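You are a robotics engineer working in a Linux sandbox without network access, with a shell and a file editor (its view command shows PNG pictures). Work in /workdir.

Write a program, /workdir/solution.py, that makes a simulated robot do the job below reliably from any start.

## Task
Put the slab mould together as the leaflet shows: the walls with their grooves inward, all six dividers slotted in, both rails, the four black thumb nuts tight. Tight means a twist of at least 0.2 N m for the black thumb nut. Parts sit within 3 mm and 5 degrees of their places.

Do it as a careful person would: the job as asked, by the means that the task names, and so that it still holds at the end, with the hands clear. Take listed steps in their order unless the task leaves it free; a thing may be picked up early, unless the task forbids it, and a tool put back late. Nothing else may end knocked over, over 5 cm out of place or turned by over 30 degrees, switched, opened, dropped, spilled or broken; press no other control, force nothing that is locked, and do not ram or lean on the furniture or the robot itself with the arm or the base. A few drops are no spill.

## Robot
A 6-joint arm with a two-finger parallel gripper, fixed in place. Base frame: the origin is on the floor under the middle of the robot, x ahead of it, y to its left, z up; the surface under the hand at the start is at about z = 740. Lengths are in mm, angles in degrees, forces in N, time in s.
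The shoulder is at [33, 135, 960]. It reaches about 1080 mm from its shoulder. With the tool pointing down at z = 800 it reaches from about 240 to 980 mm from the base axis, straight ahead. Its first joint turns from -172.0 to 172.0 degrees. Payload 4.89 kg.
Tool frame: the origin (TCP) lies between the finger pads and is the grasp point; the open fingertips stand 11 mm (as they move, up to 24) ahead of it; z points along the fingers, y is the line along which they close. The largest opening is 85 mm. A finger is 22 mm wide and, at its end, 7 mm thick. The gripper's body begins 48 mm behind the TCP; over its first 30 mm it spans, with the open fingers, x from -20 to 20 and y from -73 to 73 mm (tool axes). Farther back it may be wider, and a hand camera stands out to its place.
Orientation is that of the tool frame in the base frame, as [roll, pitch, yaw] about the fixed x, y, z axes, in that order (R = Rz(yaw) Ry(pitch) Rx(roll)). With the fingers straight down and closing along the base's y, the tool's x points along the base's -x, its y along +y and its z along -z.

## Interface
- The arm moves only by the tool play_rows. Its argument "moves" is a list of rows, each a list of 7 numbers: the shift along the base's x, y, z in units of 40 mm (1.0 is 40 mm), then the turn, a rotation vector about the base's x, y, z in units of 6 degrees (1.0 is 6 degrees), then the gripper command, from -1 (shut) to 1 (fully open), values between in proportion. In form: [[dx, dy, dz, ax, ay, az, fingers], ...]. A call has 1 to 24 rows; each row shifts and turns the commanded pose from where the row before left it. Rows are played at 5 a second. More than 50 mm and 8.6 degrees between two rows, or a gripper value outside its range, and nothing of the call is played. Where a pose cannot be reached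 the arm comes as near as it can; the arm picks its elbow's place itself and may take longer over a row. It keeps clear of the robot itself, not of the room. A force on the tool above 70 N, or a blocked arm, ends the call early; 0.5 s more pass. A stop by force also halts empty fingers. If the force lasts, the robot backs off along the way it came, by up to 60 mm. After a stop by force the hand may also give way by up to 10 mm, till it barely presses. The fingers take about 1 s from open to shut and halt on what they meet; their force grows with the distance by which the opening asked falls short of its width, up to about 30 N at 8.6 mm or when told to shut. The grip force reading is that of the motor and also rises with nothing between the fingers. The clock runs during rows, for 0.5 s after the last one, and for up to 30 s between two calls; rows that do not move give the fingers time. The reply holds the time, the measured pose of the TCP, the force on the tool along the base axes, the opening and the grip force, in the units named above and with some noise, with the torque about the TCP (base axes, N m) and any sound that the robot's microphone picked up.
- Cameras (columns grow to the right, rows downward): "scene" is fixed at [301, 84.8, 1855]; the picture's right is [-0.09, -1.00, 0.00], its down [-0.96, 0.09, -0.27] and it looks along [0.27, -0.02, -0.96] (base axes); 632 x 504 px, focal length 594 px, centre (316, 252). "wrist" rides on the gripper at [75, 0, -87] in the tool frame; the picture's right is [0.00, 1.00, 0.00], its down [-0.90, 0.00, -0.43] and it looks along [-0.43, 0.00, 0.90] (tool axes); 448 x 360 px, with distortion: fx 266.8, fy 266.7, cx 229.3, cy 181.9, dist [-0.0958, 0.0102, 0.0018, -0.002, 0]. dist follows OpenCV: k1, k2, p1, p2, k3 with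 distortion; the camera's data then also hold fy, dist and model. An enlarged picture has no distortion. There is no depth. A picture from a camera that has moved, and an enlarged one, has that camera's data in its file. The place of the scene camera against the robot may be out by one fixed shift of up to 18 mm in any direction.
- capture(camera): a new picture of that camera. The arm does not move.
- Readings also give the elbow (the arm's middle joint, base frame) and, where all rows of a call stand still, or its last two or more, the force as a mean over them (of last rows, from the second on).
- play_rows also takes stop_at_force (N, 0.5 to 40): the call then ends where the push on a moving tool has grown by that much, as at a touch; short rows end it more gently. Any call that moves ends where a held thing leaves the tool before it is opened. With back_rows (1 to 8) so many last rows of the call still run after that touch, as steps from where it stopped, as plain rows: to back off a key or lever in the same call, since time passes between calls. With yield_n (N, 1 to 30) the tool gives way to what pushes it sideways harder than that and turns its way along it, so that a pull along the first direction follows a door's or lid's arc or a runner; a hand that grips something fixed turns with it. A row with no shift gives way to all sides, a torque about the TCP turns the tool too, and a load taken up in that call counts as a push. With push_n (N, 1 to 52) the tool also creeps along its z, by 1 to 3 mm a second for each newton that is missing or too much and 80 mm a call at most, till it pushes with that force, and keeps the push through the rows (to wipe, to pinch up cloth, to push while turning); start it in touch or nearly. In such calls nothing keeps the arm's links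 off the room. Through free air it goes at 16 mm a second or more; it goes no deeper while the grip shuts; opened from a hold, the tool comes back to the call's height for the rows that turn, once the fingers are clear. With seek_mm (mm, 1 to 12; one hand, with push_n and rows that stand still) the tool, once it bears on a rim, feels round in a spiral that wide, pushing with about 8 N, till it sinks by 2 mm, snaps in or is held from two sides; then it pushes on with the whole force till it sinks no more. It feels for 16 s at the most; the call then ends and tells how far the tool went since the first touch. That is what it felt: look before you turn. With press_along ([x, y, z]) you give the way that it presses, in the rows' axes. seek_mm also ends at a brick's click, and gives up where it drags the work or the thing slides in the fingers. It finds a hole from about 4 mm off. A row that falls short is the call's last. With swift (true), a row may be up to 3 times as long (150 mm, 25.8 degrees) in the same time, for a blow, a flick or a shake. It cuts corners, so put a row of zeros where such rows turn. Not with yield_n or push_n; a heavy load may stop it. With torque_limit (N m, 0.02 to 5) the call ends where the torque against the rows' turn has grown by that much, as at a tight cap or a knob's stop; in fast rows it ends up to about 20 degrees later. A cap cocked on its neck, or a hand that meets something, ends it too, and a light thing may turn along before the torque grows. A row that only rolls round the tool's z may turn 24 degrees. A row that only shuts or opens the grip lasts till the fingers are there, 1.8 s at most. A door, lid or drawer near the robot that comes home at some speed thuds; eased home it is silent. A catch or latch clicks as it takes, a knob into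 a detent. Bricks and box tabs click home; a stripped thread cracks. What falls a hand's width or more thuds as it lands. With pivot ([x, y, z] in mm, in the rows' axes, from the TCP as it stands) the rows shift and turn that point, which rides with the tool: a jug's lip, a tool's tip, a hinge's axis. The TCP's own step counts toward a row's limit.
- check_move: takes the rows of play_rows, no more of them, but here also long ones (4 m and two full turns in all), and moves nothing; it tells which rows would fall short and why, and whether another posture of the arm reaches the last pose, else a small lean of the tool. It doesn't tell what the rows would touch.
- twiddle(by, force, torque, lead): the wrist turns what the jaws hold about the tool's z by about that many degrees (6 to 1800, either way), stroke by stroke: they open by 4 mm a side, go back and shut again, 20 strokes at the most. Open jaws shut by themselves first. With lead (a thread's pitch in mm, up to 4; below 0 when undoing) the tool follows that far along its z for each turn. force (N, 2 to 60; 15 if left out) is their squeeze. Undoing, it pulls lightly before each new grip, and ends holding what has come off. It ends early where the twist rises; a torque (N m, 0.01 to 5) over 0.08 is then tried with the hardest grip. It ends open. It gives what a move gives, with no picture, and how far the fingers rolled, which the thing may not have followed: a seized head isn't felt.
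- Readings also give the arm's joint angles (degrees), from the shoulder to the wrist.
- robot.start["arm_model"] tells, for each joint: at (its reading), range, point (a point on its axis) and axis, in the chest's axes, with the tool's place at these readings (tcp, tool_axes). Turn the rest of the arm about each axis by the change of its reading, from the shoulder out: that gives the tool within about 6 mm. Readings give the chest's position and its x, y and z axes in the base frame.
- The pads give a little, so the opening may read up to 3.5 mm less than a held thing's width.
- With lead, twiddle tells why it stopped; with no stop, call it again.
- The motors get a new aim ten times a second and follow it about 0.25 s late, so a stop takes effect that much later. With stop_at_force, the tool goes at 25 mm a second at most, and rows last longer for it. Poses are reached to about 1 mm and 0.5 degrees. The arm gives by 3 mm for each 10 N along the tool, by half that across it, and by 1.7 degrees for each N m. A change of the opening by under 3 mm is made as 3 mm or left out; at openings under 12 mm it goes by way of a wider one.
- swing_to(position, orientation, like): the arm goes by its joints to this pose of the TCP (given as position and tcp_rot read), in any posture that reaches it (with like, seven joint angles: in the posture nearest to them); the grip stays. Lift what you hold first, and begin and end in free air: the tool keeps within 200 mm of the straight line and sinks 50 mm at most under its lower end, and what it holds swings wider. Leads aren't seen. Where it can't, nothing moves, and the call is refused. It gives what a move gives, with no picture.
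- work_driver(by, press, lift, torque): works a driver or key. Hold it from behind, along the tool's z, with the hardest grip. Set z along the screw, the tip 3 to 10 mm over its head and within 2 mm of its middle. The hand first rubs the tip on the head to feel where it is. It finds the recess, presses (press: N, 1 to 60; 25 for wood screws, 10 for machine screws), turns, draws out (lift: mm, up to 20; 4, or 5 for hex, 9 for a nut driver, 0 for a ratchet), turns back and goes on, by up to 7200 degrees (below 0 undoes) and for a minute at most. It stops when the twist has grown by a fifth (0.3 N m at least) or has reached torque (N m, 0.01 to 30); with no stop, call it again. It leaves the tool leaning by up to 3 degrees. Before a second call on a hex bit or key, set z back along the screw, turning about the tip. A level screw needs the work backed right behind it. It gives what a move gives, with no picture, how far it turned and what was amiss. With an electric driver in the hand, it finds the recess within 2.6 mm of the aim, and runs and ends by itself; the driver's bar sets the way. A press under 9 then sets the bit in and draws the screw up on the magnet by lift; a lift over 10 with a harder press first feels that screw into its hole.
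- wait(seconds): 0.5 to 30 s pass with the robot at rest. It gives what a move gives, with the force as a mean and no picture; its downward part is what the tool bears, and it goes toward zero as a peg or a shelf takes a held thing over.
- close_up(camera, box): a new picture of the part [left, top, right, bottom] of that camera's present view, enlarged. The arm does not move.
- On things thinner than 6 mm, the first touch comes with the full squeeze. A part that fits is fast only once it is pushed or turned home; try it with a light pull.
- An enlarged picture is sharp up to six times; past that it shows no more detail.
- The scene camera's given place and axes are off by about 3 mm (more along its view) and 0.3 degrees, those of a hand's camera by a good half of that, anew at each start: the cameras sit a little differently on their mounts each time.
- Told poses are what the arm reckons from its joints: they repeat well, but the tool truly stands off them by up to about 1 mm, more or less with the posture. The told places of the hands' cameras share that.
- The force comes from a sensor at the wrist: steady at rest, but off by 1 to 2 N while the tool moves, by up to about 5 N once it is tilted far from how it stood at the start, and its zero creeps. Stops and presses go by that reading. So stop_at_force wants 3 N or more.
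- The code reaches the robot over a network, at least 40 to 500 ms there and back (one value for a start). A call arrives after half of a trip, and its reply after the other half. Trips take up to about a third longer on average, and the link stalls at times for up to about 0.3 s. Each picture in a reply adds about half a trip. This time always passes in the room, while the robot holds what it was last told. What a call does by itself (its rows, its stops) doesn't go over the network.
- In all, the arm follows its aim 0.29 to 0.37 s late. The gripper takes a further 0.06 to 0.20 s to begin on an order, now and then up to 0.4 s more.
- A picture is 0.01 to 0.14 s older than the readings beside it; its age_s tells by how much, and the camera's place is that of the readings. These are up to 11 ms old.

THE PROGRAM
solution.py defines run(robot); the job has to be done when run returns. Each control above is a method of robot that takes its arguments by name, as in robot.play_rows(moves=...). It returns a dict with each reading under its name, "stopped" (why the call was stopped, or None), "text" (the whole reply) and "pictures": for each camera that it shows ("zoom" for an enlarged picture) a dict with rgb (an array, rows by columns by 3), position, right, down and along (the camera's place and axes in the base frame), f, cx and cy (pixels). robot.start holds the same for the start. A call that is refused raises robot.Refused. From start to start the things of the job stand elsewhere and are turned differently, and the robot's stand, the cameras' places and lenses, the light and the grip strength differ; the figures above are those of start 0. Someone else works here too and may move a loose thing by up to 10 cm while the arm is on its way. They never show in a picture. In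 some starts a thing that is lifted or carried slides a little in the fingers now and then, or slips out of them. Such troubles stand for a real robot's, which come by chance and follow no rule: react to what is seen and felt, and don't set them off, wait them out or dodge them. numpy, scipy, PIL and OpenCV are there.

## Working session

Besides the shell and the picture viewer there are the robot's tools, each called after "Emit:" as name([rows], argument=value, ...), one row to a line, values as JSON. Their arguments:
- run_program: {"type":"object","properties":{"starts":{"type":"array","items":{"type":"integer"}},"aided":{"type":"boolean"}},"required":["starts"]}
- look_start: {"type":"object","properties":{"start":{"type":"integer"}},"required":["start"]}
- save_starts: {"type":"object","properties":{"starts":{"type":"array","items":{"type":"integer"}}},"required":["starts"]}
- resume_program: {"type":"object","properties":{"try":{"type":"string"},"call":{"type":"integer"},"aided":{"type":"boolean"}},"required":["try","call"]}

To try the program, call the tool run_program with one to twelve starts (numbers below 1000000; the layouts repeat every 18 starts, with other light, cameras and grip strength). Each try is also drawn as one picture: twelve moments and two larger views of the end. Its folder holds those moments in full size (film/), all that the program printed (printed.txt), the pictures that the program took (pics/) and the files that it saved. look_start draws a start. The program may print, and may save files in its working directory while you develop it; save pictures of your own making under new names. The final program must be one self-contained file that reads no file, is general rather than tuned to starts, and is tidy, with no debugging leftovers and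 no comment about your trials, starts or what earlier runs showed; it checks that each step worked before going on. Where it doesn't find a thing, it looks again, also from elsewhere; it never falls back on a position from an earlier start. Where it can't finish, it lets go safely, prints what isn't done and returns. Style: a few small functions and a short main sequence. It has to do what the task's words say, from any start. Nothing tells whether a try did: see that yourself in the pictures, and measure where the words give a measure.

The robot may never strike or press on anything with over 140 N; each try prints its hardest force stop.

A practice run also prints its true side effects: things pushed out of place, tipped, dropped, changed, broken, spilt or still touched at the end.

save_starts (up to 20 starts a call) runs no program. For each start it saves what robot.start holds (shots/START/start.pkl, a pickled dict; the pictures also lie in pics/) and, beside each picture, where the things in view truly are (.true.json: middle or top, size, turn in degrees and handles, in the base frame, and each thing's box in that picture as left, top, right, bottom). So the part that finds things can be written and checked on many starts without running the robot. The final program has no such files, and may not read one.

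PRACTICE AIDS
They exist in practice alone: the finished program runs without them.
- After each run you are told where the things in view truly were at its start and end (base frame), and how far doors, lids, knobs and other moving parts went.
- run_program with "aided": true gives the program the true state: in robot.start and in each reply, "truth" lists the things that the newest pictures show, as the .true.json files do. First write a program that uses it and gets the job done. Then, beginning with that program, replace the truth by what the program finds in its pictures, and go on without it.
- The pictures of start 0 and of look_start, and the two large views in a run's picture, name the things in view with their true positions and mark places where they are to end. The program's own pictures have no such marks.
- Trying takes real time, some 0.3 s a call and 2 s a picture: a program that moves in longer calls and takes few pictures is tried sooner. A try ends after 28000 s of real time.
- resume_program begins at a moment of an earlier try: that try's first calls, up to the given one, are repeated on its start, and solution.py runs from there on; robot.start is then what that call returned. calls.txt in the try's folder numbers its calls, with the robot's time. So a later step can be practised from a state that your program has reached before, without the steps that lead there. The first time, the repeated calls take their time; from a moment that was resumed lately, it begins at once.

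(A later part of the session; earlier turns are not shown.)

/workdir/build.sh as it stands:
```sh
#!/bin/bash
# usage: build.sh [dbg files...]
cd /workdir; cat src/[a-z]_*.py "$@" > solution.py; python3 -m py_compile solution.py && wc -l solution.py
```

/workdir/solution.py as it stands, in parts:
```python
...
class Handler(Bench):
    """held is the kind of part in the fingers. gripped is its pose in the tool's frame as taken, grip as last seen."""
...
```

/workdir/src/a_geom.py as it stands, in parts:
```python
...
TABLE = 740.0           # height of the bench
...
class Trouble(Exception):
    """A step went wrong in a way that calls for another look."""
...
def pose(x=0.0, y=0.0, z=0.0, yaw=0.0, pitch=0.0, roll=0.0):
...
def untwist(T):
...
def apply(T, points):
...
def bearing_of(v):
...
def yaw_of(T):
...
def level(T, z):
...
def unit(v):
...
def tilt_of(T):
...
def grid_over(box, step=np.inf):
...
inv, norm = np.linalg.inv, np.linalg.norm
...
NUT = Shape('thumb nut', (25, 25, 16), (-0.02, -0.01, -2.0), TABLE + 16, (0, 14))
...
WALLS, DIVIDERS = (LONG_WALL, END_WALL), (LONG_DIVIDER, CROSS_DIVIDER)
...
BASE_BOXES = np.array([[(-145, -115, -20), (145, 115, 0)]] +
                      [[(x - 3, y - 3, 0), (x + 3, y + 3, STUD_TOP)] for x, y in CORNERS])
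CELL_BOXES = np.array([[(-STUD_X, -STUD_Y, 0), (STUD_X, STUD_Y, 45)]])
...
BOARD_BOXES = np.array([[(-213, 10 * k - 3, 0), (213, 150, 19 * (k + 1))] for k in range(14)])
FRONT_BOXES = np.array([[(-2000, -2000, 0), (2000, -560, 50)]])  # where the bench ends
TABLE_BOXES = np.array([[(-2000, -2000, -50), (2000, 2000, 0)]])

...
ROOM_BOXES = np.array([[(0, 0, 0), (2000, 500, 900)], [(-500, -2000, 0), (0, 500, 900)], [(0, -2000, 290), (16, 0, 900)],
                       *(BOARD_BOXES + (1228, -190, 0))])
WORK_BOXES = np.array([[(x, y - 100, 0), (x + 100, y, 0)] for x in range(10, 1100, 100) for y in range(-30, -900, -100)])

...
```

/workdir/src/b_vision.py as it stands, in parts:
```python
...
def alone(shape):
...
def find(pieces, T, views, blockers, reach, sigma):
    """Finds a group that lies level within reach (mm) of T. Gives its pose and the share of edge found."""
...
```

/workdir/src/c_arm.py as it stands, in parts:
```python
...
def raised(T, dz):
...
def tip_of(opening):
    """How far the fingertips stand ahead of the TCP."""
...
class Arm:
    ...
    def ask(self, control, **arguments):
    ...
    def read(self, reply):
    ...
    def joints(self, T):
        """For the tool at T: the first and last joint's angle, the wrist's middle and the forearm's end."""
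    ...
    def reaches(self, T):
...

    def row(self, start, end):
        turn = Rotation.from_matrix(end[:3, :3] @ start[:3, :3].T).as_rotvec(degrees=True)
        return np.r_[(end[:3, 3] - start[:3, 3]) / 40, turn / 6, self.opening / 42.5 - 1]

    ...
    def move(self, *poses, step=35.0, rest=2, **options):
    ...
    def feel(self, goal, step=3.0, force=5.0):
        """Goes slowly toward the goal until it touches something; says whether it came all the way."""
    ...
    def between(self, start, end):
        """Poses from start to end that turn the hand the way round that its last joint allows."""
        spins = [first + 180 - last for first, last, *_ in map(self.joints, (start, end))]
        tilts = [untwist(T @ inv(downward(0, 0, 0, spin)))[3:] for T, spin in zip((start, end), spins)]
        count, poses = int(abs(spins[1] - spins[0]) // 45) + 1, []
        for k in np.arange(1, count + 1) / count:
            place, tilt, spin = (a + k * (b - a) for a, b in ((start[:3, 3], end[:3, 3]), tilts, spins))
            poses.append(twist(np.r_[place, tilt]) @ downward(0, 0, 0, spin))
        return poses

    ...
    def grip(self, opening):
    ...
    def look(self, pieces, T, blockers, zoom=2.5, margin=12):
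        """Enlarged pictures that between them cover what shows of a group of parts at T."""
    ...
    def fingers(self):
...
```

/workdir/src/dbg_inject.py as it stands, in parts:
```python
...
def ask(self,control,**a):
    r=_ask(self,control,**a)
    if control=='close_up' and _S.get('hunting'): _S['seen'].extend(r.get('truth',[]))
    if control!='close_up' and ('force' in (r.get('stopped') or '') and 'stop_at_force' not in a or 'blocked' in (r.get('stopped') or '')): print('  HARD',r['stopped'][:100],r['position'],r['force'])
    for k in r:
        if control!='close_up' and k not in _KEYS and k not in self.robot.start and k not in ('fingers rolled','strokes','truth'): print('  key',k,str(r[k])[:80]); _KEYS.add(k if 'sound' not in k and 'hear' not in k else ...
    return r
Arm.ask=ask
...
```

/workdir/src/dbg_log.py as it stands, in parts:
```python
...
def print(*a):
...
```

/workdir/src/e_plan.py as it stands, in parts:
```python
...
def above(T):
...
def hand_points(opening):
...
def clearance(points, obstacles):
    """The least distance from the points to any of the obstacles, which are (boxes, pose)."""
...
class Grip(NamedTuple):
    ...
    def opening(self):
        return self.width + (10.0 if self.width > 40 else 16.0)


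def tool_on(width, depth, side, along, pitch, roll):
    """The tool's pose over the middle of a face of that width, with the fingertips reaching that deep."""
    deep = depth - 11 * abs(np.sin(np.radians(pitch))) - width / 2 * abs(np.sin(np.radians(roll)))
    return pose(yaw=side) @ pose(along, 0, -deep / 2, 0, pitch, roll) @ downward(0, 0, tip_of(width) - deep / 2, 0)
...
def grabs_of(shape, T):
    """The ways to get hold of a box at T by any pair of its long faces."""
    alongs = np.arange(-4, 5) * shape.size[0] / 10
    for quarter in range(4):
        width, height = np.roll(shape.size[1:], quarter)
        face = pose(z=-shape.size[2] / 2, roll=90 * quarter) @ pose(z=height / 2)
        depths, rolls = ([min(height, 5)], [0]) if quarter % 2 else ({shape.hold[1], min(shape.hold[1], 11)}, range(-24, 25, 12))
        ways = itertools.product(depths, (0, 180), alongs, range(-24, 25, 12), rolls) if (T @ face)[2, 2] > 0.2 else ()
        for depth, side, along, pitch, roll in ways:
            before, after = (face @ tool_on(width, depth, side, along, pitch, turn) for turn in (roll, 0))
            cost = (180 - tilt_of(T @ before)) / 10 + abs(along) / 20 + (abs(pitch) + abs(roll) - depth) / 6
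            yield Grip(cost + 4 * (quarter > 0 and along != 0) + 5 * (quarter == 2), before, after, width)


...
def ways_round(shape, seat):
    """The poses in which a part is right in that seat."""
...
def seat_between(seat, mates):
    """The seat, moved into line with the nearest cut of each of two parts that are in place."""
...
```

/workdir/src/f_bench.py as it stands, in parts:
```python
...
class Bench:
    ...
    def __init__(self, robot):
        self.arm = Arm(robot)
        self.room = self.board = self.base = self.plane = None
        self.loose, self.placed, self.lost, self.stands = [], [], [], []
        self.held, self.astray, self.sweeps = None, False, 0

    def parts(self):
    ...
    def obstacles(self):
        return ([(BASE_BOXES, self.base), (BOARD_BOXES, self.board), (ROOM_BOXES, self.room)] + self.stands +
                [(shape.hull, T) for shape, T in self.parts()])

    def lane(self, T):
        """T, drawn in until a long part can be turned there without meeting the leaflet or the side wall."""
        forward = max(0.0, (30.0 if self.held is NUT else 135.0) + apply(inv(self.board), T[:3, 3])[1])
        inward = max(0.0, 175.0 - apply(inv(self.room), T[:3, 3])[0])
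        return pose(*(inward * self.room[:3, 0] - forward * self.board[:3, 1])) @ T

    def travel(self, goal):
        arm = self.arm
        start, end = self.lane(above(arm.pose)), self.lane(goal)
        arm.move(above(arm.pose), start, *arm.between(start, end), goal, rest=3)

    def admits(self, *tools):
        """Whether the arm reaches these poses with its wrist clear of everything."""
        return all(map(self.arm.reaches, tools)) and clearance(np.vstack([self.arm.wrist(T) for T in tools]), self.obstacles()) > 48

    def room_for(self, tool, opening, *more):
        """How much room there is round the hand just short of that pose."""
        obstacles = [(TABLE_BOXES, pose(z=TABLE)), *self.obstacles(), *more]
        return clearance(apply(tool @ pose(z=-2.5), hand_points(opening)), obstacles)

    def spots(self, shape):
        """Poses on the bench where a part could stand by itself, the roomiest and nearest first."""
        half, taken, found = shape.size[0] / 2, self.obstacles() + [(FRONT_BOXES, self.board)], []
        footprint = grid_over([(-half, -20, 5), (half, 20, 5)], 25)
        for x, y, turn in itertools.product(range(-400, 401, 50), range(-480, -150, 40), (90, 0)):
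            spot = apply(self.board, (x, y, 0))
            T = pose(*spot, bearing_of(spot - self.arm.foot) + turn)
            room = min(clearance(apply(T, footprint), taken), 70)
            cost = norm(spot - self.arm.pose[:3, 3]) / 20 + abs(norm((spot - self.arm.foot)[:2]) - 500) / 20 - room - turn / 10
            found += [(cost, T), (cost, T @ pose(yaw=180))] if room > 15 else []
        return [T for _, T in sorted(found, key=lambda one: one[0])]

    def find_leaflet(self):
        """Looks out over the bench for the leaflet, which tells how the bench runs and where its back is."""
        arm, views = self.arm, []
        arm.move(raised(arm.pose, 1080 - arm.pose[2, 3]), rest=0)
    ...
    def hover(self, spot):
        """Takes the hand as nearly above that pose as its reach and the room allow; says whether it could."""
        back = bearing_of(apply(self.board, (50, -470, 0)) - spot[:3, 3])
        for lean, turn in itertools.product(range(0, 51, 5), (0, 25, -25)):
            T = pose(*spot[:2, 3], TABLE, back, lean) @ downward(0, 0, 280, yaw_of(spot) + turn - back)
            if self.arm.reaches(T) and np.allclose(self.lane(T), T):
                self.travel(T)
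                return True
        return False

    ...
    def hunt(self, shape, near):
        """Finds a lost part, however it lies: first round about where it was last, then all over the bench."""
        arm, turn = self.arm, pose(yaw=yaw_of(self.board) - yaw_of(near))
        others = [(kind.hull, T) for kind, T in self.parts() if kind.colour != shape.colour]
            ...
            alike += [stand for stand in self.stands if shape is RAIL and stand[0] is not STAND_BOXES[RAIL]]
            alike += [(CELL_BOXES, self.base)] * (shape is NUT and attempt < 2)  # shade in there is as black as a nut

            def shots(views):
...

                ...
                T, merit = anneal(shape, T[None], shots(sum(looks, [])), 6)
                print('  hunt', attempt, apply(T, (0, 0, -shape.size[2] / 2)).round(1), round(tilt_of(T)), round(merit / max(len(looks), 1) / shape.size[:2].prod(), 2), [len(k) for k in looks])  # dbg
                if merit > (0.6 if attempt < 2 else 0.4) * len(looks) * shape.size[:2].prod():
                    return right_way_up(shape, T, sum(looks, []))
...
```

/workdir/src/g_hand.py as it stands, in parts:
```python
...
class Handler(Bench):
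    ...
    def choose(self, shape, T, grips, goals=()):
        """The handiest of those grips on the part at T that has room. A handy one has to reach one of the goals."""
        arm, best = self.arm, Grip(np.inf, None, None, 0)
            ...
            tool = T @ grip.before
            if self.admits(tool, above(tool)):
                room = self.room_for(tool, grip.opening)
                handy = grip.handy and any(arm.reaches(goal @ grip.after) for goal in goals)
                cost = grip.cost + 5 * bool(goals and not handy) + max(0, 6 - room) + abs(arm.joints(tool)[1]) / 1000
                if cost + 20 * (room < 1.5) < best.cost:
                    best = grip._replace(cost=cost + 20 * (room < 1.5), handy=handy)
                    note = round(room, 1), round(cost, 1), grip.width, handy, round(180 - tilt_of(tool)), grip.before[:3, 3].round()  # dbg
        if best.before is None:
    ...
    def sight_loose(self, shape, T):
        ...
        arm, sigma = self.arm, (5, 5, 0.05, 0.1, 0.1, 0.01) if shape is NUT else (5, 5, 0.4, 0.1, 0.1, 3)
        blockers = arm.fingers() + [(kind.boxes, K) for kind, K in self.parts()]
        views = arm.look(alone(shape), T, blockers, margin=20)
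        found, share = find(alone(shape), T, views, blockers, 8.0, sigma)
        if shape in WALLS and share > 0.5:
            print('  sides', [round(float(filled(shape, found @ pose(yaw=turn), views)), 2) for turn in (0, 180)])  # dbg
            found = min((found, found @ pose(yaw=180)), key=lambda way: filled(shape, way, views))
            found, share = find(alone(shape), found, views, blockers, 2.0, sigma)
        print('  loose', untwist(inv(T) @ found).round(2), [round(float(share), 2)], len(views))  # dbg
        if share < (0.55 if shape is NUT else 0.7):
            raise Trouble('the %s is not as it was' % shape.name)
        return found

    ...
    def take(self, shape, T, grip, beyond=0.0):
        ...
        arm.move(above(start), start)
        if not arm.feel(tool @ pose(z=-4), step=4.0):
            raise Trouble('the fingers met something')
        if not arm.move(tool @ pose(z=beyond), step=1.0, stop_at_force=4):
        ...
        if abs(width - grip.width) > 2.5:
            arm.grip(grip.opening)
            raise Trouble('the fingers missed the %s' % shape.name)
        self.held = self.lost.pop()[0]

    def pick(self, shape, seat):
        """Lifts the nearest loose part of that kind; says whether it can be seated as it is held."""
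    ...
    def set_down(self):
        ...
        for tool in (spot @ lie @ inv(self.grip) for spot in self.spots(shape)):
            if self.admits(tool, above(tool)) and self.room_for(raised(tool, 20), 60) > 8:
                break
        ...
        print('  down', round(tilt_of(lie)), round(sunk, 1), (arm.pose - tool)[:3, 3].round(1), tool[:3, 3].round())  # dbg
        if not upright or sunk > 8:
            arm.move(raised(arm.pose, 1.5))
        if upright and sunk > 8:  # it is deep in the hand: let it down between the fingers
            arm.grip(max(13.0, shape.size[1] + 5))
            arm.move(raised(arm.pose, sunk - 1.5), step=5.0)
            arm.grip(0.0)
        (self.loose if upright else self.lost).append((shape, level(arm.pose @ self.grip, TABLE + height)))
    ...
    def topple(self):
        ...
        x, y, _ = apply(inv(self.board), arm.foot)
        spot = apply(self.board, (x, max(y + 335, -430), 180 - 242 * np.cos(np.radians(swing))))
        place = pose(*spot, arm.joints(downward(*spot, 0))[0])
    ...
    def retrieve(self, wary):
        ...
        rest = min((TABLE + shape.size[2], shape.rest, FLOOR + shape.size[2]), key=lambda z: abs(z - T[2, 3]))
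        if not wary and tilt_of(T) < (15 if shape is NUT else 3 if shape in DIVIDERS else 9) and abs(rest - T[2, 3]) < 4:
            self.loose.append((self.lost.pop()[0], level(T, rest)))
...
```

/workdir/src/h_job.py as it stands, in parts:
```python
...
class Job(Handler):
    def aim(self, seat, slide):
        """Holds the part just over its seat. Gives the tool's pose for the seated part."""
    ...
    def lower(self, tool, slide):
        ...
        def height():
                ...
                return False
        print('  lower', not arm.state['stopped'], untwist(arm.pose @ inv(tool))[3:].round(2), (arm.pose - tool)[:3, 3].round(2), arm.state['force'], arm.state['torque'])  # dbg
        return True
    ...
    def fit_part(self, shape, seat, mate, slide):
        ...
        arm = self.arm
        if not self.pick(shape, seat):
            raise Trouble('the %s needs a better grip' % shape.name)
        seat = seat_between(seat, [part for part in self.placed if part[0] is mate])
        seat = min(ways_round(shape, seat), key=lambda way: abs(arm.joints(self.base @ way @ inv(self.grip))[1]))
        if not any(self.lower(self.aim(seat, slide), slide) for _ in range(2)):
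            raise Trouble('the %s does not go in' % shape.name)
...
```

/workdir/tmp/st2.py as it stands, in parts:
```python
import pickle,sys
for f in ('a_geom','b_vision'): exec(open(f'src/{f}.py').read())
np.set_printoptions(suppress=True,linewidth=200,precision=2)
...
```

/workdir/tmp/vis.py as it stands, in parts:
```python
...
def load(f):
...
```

```bash
cd /workdir && cat > tmp/q.py <<'E'
exec(open('tmp/ex.py').read())
import pickle
for f in sorted(glob.glob('runs/022_start*/log.pkl')):
    D=pickle.load(open(f,'rb')); B=D['board']; print(int(f.split('start')[1].split('/')[0])%18, apply(inv(B),(60,0,0))[:2].round(), round(yaw_of(B)))
E
python3 tmp/q.py; grep -n "loose" runs/028_start149/log.txt runs/028_start145/log.txt runs/028_start153/log.txt runs/028_start155/log.txt | cut -c1-140 | awk -F'[][]' '$4<0.86' ; ls runs/028_start149/*.jpg runs/028_start155/*.jpg runs/028_start153/*.jpg runs/028_start145/*.jpg | tr '\n' ' '
```

```text
9 [   8. -724.] -95
10 [ -81. -732.] -88
11 [ 158. -772.] -91
12 [ -38. -832.] -91
13 [ -30. -780.] -91
14 [-170. -796.] -91
15 [-283. -799.] -86
16 [-242. -840.] -91
17 [ 160. -839.] -134
runs/028_start149/log.txt:21:  loose [-2.8  -1.44  0.43  0.01 -0.03  5.26] [0.45] 3
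runs/028_start149/log.txt:157:  loose [ 4.8  -4.53 -0.18 -0.61 -0.    0.02] [0.81] 2
runs/028_start149/log.txt:212:  loose [-0.33 -6.67 -0.75 -0.38 -0.04  0.35] [0.74] 2
runs/028_start149/log.txt:223:  loose [-6.25 -9.01  0.11  0.21  0.    0.62] [0.73] 2
runs/028_start149/log.txt:254:  loose [-5.84 -9.07  0.1   0.19  0.    0.65] [0.72] 2
runs/028_start149/log.txt:286:  loose [ 0.77 -3.22 -0.58 -0.05  0.03  0.86] [0.57] 2
runs/028_start149/log.txt:362:  loose [-3.1  -2.71  0.   -0.   -0.   -0.  ] [0.06] 1
runs/028_start149/log.txt:430:  loose [-0.06 -0.39 -0.02 -0.01  0.03  0.  ] [0.78] 1
runs/028_start145/log.txt:131:  loose [ 0.75 -5.07 -0.53 -0.15  0.03 -0.02] [0.79] 2
runs/028_start145/log.txt:143:  loose [ 0.78 -6.52 -0.92 -0.6   0.04  0.13] [0.83] 2
runs/028_start145/log.txt:162:  loose [-7.39 -6.89 -0.12 -0.21  0.01 -0.53] [0.84] 2
runs/028_start145/log.txt:201:  loose [-5.41 -7.49  0.   -0.02  0.   -1.06] [0.23] 2
runs/028_start145/log.txt:283:  loose [ 0.04 -0.02 -0.02  0.02 -0.    0.  ] [0.83] 1
runs/028_start153/log.txt:106:  loose [ 4.56 -8.14 -0.05 -0.32 -0.01  0.39] [0.41] 2
runs/028_start153/log.txt:121:  loose [ 0.33  0.41 -0.01 -0.08 -0.    0.02] [0.44] 2
runs/028_start153/log.txt:294:  loose [-7.06  0.21  0.    0.    0.   -0.  ] [0.03] 1
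runs/028_start155/log.txt:89:  loose [-6.69  2.29 -0.01  0.11 -0.    0.11] [0.48] 2
runs/028_start155/log.txt:103:  loose [-2.16  0.16 -0.09  0.01  0.01  0.13] [0.83] 2
runs/028_start155/log.txt:137:  loose [ 0.68  0.04  0.   -0.11 -0.    0.32] [0.64] 2
runs/028_start155/log.txt:176:  loose [-2.91  1.17 -0.01 -0.03  0.    0.4 ] [0.21] 2
runs/028_start155/log.txt:215:  loose [ 1.31 -6.51 -0.83 -0.11  0.03  0.04] [0.69] 2
runs/028_start155/log.txt:231:  loose [-1.68 -6.55  0.    0.   -0.   -0.03] [0.21] 2
runs/028_start155/log.txt:257:  loose [-0.29 -3.61 -0.   -0.    0.   -0.56] [0.24] 2
runs/028_start155/log.txt:273:  loose [-1.3  -7.2  -0.08 -0.13 -0.02 -0.83] [0.79] 2
runs/028_start155/log.txt:286:  loose [ 0.96  9.97 -0.    0.    0.    6.17] [0.0] 2
runs/028_start145/fit001_endwall4_66.jpg runs/028_start145/fit002_endwall5_69.jpg runs/028_start145/fit003_endwall1_66.jpg runs/028_start145/fit004_crossdivider1_23.jpg runs/028_start145/fit005_endwall1_65.jpg runs/028_start149/fit001_longwall1_44.jpg runs/028_start149/fit002_endwall1_65.jpg runs/028_start149/fit003_crossdivider1_62.jpg runs/028_start149/fit004_endwall1_66.jpg runs/028_start149/fit005_crossdivider1_56.jpg runs/028_start149/fit006_thumbnut1_05.jpg runs/028_start153/fit001_endwall5_64.jpg runs/028_start153/fit002_longdivider1_40.jpg runs/028_start153/fit003_longdivider1_43.jpg runs/028_start153/fit004_endwall1_67.jpg runs/028_start153/fit005_thumbnut1_02.jpg runs/028_start155/fit001_endwall1_63.jpg runs/028_start155/fit002_endwall1_60.jpg runs/028_start155/fit003_longdivider1_47.jpg runs/028_start155/fit004_endwall1_63.jpg runs/028_start155/fit005_endwall5_66.jpg runs/028_start155/fit006_endwall1_55.jpg runs/028_start155/fit007_longdivider1_63.jpg runs/028_start155/fit008_longdivider1_20.jpg runs/028_start155/fit009_crossdivider1_68.jpg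 runs/028_start155/fit010_crossdivider1_21.jpg runs/028_start155/fit011_endwall1_63.jpg runs/028_start155/fit012_longdivider7_67.jpg runs/028_start155/fit013_crossdivider1_23.jpg runs/028_start155/fit014_crossdivider1_00.jpg 
```

```bash
cd /workdir && grep -E "hunt|HARD" runs/028_start155/log.txt | tail -32 | cut -c1-110; grep -n "truly, at the end" -A0 runs/028_start155/printed.txt | cut -c1-100; python3 - <<'E'
import json,glob
for f in glob.glob('/workdir/shots/11/pics/*scene.true.json')[:1]:
    for t in json.load(open(f)): print(t['name'],t['centre'])
E
```

```text
  hunt 0 [ 680.8 -366.2  822.6] 113 0.52 [1, 2, 1, 1]
  hunt 0 [ 687.5 -450.7  828.5] 82 0.67 [1, 1, 2, 1]
  hunt 0 [ 759.8 -389.3  819.2] 102 0.98 [1, 1, 1, 2]
  hunt 0 [ 742.2 -321.8  830. ] 120 0.58 [2, 1, 1, 1]
  hunt 0 [ 744.  -387.8  821.6] 121 0.75 [1, 1, 1, 2]
  hunt 0 [ 698.7 -336.8  813.6] 133 0.52 [1, 1, 1, 1]
  hunt 0 [ 738.2 -363.7  816.9] 52 0.66 [1, 1, 1, 2]
  hunt 0 [ 739.4 -370.6  813.2] 47 0.55 [1, 1, 1, 1]
  hunt 0 [ 744.5 -317.2  820.6] 58 0.44 [1, 1, 1, 1]
  hunt 1 [860.9 321.2 806.8] 88 0.5 [1, 2, 1]
  hunt 1 [229.1 -11.5 810.7] 49 1.93 [1, 2, 2, 1]
  hunt 0 [194.   53.2 813.1] 54 2.61 [1, 1, 1, 1]
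  hunt 0 [186.8  50.8 811.1] 125 1.46 [1, 1, 1, 1]
  HARD stopped in row 3: the arm was blocked (arm near the robot's body); the commanded pose is now the mea [1
  hunt 0 [201.9  64.9 793.9] 30 2.43 [2, 2, 2, 1]
  hunt 0 [197.6   8.3 813.5] 79 2.55 [1, 2, 2, 2]
  hunt 0 [196.5  52.6 809.2] 54 2.92 [2, 2, 2, 1]
  hunt 0 [229.   16.4 818. ] 111 3.4 [1, 2, 2, 2]
  hunt 0 [193.9  53.4 813.1] 55 2.43 [1, 1, 1, 1]
  hunt 0 [190.3  54.3 812.2] 53 2.35 [1, 1, 1, 1]
  hunt 0 [182.5  51.8 811.9] 126 1.37 [1, 1, 1, 1]
  hunt 0 [171.2  96.4 817.5] 52 1.33 [2, 1, 1, 1]
  hunt 0 [191.1  67.  800.5] 43 1.54 [1, 1, 1, 1]
  hunt 0 [184.  190.3 822. ] 116 0.94 [2, 2, 2, 1]
  hunt 0 [196.   54.1 813.7] 54 2.5 [1, 1, 1, 1]
  hunt 0 [184.   52.2 812.1] 127 1.37 [1, 1, 1, 1]
  HARD stopped in row 4: the arm was blocked (arm near the robot's body); the commanded pose is now the mea [1
  hunt 0 [199.7  72.5 786.3] 24 2.03 [2, 2, 2, 1]
  hunt 0 [211.1  -4.  815.5] 65 3.01 [1, 2, 2, 2]
  hunt 0 [201.9  -6.6 819. ] 71 1.6 [1, 1, 1, 1]
  hunt 0 [202.9   5.8 814.4] 75 2.63 [1, 2, 2, 2]
  hunt 0 [210.2  31.2 817.7] 100 2.02 [1, 1, 1, 1]Traceback (most recent call last):
  File "<stdin>", line 3, in <module>
TypeError: string indices must be integers, not 'str'
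```

View /workdir/runs/028_start155/film.png

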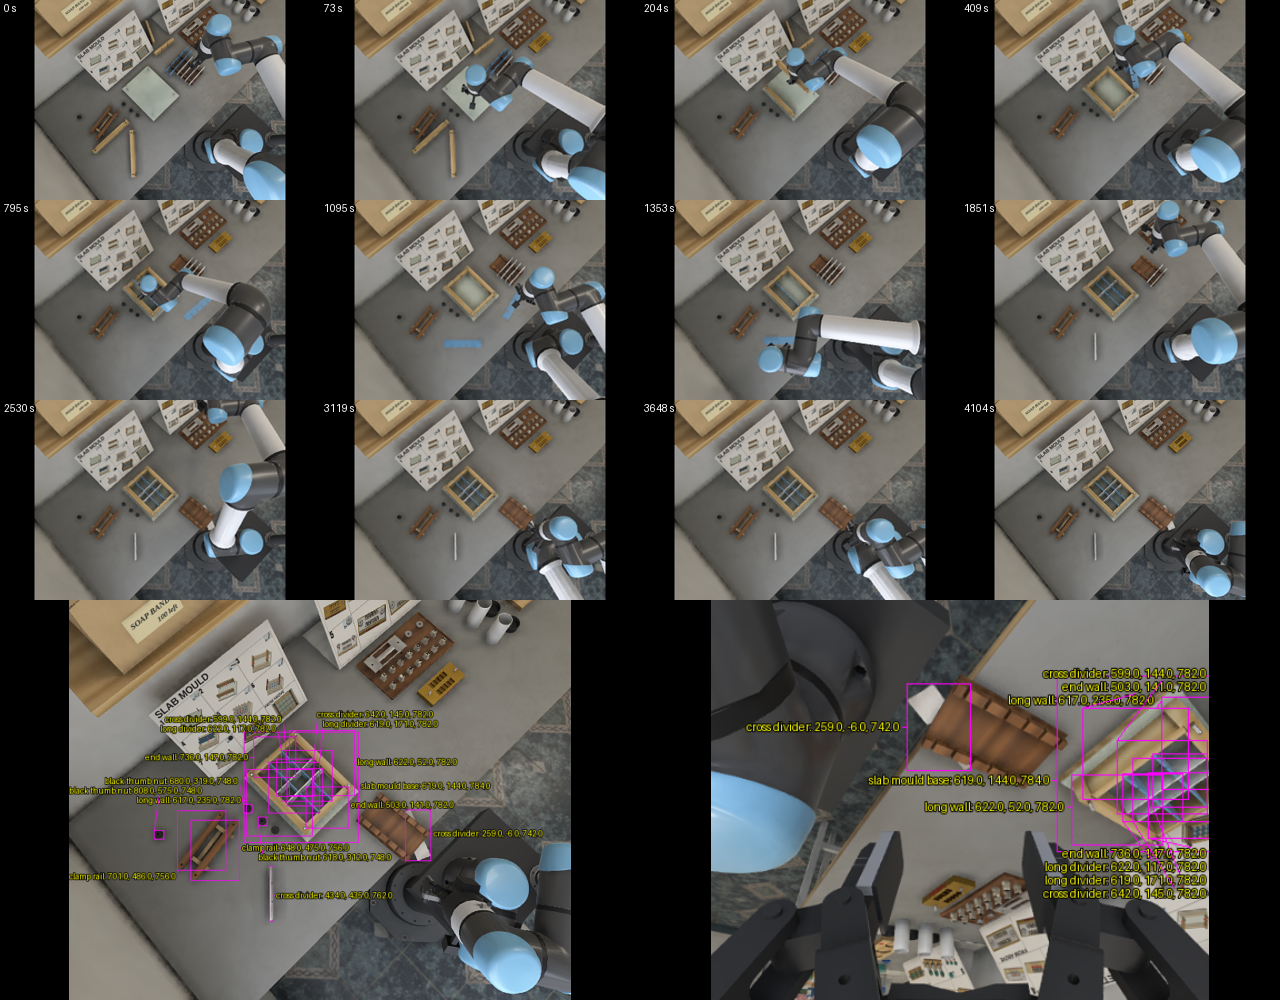

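```bash
cd /workdir && cp -r src bak/src_028 && python3 - <<'E'
import re
def sub(f,a,b):
    s=open(f).read(); assert s.count(a)==1,(f,a,s.count(a)); open(f,'w').write(s.replace(a,b))
A,B,C,D,T,P,F,G,H=['src/%s.py'%n for n in ('a_geom','b_vision','c_arm','d_survey','d_tumbled','e_plan','f_bench','g_hand','h_job')]
sub(A,"for y in range(-30, -900, -100)])","for y in range(-30, -800, -100)])")
sub(A,"TABLE_BOXES = np.array([[(-2000, -2000, -50), (2000, 2000, 0)]])","BENCH = np.array([[(-2000, -2000, -50), (2000, 2000, 0)]]), pose(z=TABLE)")
sub(C,'''    def row(self, start, end):''','''    def clears(self, poses):
        """Whether the robot's own body lets the arm come by way of these poses to the last of them."""
        rows = [self.row(start, end).tolist() for start, end in zip([self.pose] + poses, poses)]
        return '%d (row' % len(rows) not in self.ask('check_move', moves=rows)['text']

    def row(self, start, end):''')
sub(C,"count, poses = int(abs(spins[1] - spins[0]) // 45) + 1, []","count, poses = int(max(abs(spins[1] - spins[0]) / 45, norm((end - start)[:2, 3]) / 200)) + 1, []")
sub(F,"""        self.loose, self.placed, self.lost, self.stands = [], [], [], []
""","""        self.loose, self.placed, self.lost, self.stands, self.snags = [], [], [], [], []
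""")
sub(F,"""        return ([(BASE_BOXES, self.base), (BOARD_BOXES, self.board), (ROOM_BOXES, self.room)] + self.stands +""",
"""        return ([BENCH, (BASE_BOXES, self.base), (BOARD_BOXES, self.board), (ROOM_BOXES, self.room)] + self.stands +""")
s=open(F).read()
a=s.index("    def lane(self, T):"); b=s.index("    def spots(self, shape):")
s=s[:a]+'''    def lane(self, T):
        """T, moved until what the hand holds can be turned there without meeting the robot, the leaflet or the side wall."""
        body, leaflet = (330.0, 30.0) if self.held is NUT else (385.0, 135.0)
        T = pose(*unit(T[:2, 3]) * max(0.0, body - norm(T[:2, 3]))) @ T
        forward = max(0.0, leaflet + apply(inv(self.board), T[:3, 3])[1])
        inward = max(0.0, 175.0 - apply(inv(self.room), T[:3, 3])[0])
        return pose(*(inward * self.room[:3, 0] - forward * self.board[:3, 1])) @ T

    def route(self, goal):
        start = self.lane(above(self.arm.pose))
        return [above(self.arm.pose), start, *map(self.lane, self.arm.between(start, self.lane(goal))), goal]

    def travel(self, goal):
        self.arm.move(*self.route(goal), rest=3)

    def gets_to(self, tool):
        """Whether the arm can come down to that pose."""
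        arm, over = self.arm, above(tool)
        return arm.reaches(over) and arm.reaches(tool) and (norm(tool[:2, 3]) > 480 or arm.clears(self.route(over) + [tool]))

    def admits(self, tool):
        """Whether it can do so with its wrist clear of everything."""
        wrist = np.vstack([self.arm.wrist(T) for T in (above(tool), tool)])
        return clearance(wrist, self.obstacles()) > 48 and self.gets_to(tool)

    def room_for(self, tool, opening):
        """How much room there is round the hand just short of that pose."""
        return clearance(apply(tool @ pose(z=-2.5), hand_points(opening)), self.obstacles())

    def bears(self, shape, T):
        """Whether there is something for both ends of a part at T to rest on."""
        half = grid_over(shape.hull[0] * [(0, 1, 1), (1, 1, 1)], 5)
        return all(clearance(apply(T @ pose(yaw=turn), half), self.obstacles()) < 10 for turn in (0, 180))

'''+s[b:]
open(F,'w').write(s)
sub(F,"half, taken, found = shape.size[0] / 2, self.obstacles() + [(FRONT_BOXES, self.board)], []","half, taken, found = shape.size[0] / 2, self.obstacles()[1:] + [(FRONT_BOXES, self.board)], []")
sub(F,"abs(norm((spot - self.arm.foot)[:2]) - 500) / 20 - room","abs(norm(spot[:2]) - 600) / 10 - room")
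sub(F,"        back = bearing_of(apply(self.board, (50, -470, 0)) - spot[:3, 3])\n",
"        back = bearing_of(apply(self.board, (50, -400, 0)) - spot[:3, 3] if norm(spot[:2, 3]) > 400 else spot[:3, 3])\n")
sub(F,"                if merit > (0.6 if attempt < 2 else 0.4) * len(looks) * shape.size[:2].prod():",
"                if merit > (0.6 if attempt < 2 else 0.4) * len(looks) * shape.size[:2].prod() and self.bears(shape, T):")
sub(F,"[len(k) for k in looks])  # dbg","[len(k) for k in looks], self.bears(shape, T))  # dbg")
sub(F,"""            alike += [(CELL_BOXES, self.base)] * (shape is NUT and attempt < 2)  # shade in there is as black as a nut
""","""            if attempt < 2:  # shade in the cells is as black as a nut, and what the fingers keep missing isn't there
                alike += [(CELL_BOXES, self.base)] * (shape is NUT) + [(shape.hull, near)] * (self.misses % 3 == 2)
""")
sub(F,"self.held, self.astray, self.sweeps = None, False, 0","self.held, self.astray, self.sweeps, self.misses = None, False, 0, 0")

sub(P,"""        depths, rolls = ([min(height, 5)], [0]) if quarter % 2 else ({shape.hold[1], min(shape.hold[1], 11)}, range(-24, 25, 12))
        ways = itertools.product(depths, (0, 180), alongs, range(-24, 25, 12), rolls) if (T @ face)[2, 2] > 0.2 else ()
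""","""        upward = (T @ face)[2, 2]
        depths = [min(height, 5)] if quarter % 2 else {shape.hold[1], min(shape.hold[1], 11)}
        rolls = [0] if quarter % 2 or upward > 0.96 else range(-24, 25, 12)  # a twist would wedge it in a rack
        ways = itertools.product(depths, (0, 180), alongs, range(-24, 25, 12), rolls) if upward > 0.2 else ()
""")
sub(P,'''        return self.width + (10.0 if self.width > 40 else 16.0)
''','''        return self.width + (10.0 if self.width > 40 else 16.0)

    def tips(self, T):
        """Where the open fingertips come to stand on a part at T."""
        return apply(T @ self.before, [(0, side * self.opening / 2, tip_of(self.opening)) for side in (-1, 1)])
''')

sub(G,"""            if self.admits(tool, above(tool)):
                room = self.room_for(tool, grip.opening)
                handy = grip.handy and any(arm.reaches(goal @ grip.after) for goal in goals)
                cost = grip.cost + 5 * bool(goals and not handy) + max(0, 6 - room) + abs(arm.joints(tool)[1]) / 1000
                if cost + 20 * (room < 1.5) < best.cost:
                    best = grip._replace(cost=cost + 20 * (room < 1.5), handy=handy)
                    note =""","""            if arm.reaches(tool):
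                room = self.room_for(tool, grip.opening)
                handy = grip.handy and any(arm.reaches(goal @ grip.after) for goal in goals)
                cost = grip.cost + 5 * bool(goals and not handy) + abs(arm.joints(tool)[1]) / 1000
                cost += max(0, 6 - room) + 20 * (room < 1.5)
                cost += sum(max(0, 8 - norm(grip.tips(T)[:, None] - tips, axis=2).min() / 5) for tips in self.snags)
                if cost < best.cost and self.admits(tool):
                    best = grip._replace(cost=cost, handy=handy)
                    note =""")
sub(G,'''        """The handiest of those grips on the part at T that has room. A handy one has to reach one of the goals."""''',
'''        """The handiest of those grips on the part at T, away from earlier snags. A handy one has to reach a goal."""''')
sub(G,"""        found, share = find(alone(shape), T, views, blockers, 8.0, sigma)
""","""        found, share = find(alone(shape), T, views, blockers, 8.0, sigma)
        if shape in DIVIDERS and share < 0.9:  # it may lean, and its rack may have shifted
            print('  lean', untwist(inv(T) @ found).round(1), round(share, 2))  # dbg
            leans = [T @ middle @ pose(roll=roll) @ inv(middle) for roll in (0, -6, 6)]
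            found, share = max((find(alone(shape), lean, views, blockers, 15.0, (5, 5, 0.4, 2, 0.1, 3)) for lean in leans),
                               key=lambda one: one[1])
            print('  lean', untwist(inv(T) @ found).round(1), round(share, 2))  # dbg
            found = level(found @ middle, found[2, 3])
""")
sub(G,"""        blockers = arm.fingers() + [(kind.boxes, K) for kind, K in self.parts()]
        views = arm.look(alone(shape), T, blockers, margin=20)""","""        blockers, middle = arm.fingers() + [(kind.boxes, K) for kind, K in self.parts()], pose(z=-shape.size[2] / 2)
        views = arm.look(alone(shape), T, blockers, margin=20)""")
sub(G,"""        if not arm.feel(tool @ pose(z=-4), step=4.0):
            raise""","""        self.snags.append(grip.tips(T))
        if not arm.feel(tool @ pose(z=-4), step=4.0):
            raise""")
sub(G,"""            arm.grip(grip.opening)
            raise Trouble('the fingers missed the %s' % shape.name)
        self.held = self.lost.pop()[0]""","""            self.misses += 1
            arm.grip(grip.opening)
            raise Trouble('the fingers missed the %s' % shape.name)
        self.held, self.snags, self.misses = self.lost.pop()[0], [], 0""")
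sub(G,"if self.admits(tool, above(tool)) and self.room_for(raised(tool, 20), 60) > 8:","if self.room_for(raised(tool, 20), 60) > 8 and self.admits(tool):")
sub(G,"""        if not upright or sunk > 8:
            arm.move(raised(arm.pose, 1.5))
        if upright and sunk > 8:  # it is deep in the hand: let it down between the fingers
            arm.grip(max(13.0, shape.size[1] + 5))
            arm.move(raised(arm.pose, sunk - 1.5), step=5.0)
""","""        loosen = upright and (sunk > 8 or shape in DIVIDERS)
        if loosen or not upright:
            arm.move(raised(arm.pose, 1.5))
        if loosen:  # it finds its feet between the fingers, which then steady it by its top
            arm.grip(max(13.0, shape.size[1] + 5))
            arm.feel(raised(arm.pose, sunk - 1.5), step=5.0)
""")
sub(G,"(x, max(y + 335, -430), 180 - 242","(x, y + 400, 180 - 242")
sub(G,"tilt_of(T) < (15 if shape is NUT else 3 if shape in DIVIDERS else 9) and","tilt_of(T) < (15 if shape is NUT else 10) and")
sub(H,"""        print('  lower',""","""        if height() > 8 and self.held in DIVIDERS:
            raise Trouble('the %s jams' % self.held.name)
        print('  lower',""")
sub(H,"""        seat = min(ways_round(shape, seat), key=lambda way: abs(arm.joints(self.base @ way @ inv(self.grip))[1]))
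""","""        seat = self.turn_for(seat_between(seat, [part for part in self.placed if part[0] is mate]))
""")
sub(H,"""        seat = seat_between(seat, [part for part in self.placed if part[0] is mate])
""","")
sub(H,"""    def aim(self, seat, slide):""","""    def turn_for(self, seat):
        \"\"\"The way round in which the held part is easiest to bring into the seat.\"\"\"
        ways = [(way, self.base @ way @ inv(self.grip)) for way in ways_round(self.held, seat)]
        ways.sort(key=lambda way: abs(self.arm.joints(way[1])[1]))
        return next((way for way, tool in ways if self.gets_to(tool)), ways[0][0])

    def aim(self, seat, slide):""")
sub(H,"""        arm = self.arm
        if not self.pick(shape, seat):""","""        if not self.pick(shape, seat):""")
E
grep -n "TABLE_BOXES\|admits(" src/*.py
```

```text
src/f_bench.py:41:    def admits(self, tool):
src/g_hand.py:26:                if cost < best.cost and self.admits(tool):
src/g_hand.py:119:            if self.room_for(raised(tool, 20), 60) > 8 and self.admits(tool):
```

```bash
cd /workdir && python3 - <<'E'
def sub(f,a,b):
    s=open(f).read(); assert s.count(a)==1,(f,a,s.count(a)); open(f,'w').write(s.replace(a,b))
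sub('src/f_bench.py',"(50, -400, 0)","(50, -470, 0)")
sub('src/dbg_inject.py',"""    for k in r:
        if control!='close_up' and k not in _KEYS and k not in self.robot.start and k not in ('fingers rolled','strokes','truth'): print('  key',k,str(r[k])[:80]); _KEYS.add(k if 'sound' not in k and 'hear' not in k else 0)
""","""    if control=='close_up': _S['last']=r.get('truth',[])
    if control not in ('close_up','check_move'):
        for k in r:
            if k.startswith('out of reach'): print('  SHORT',str(r[k])[:90],np.round(r['position']),sys._getframe(4).f_code.co_name)
""")
open('src/dbg_inject.py','a').write('''
import pickle
_sl=Handler.sight_loose
def sight_loose(self,shape,T):
    found=None
    try:
        found=_sl(self,shape,T); return found
    finally:
        F=T if found is None else found; c=apply(F,(0,0,-shape.size[2]/2))
        ts=sorted((norm(np.array(t['centre'])-c),k,t) for k,t in enumerate(_S['last']) if t['name'].endswith(shape.name))
        if ts and shape is not NUT:
            e=apply(inv(F),ts[0][2]['centre'])[:2]
            if found is None or abs(e).max()>1.7 or ts[0][2]['tilt']>2: print('  lerr',e.round(1),ts[0][2]['tilt'])
Handler.sight_loose=sight_loose
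''')
E
cat > final.sh <<'E'
#!/bin/bash
cd /workdir; cat src/[a-z]_*.py | grep -v '# dbg$' > solution.py; python3 -m py_compile solution.py && wc -l solution.py
E
chmod +x final.sh; ./final.sh; ./build.sh src/dbg_draw.py src/dbg_log.py src/dbg_inject.py
```

```text
1434 solution.py
1567 solution.py
```

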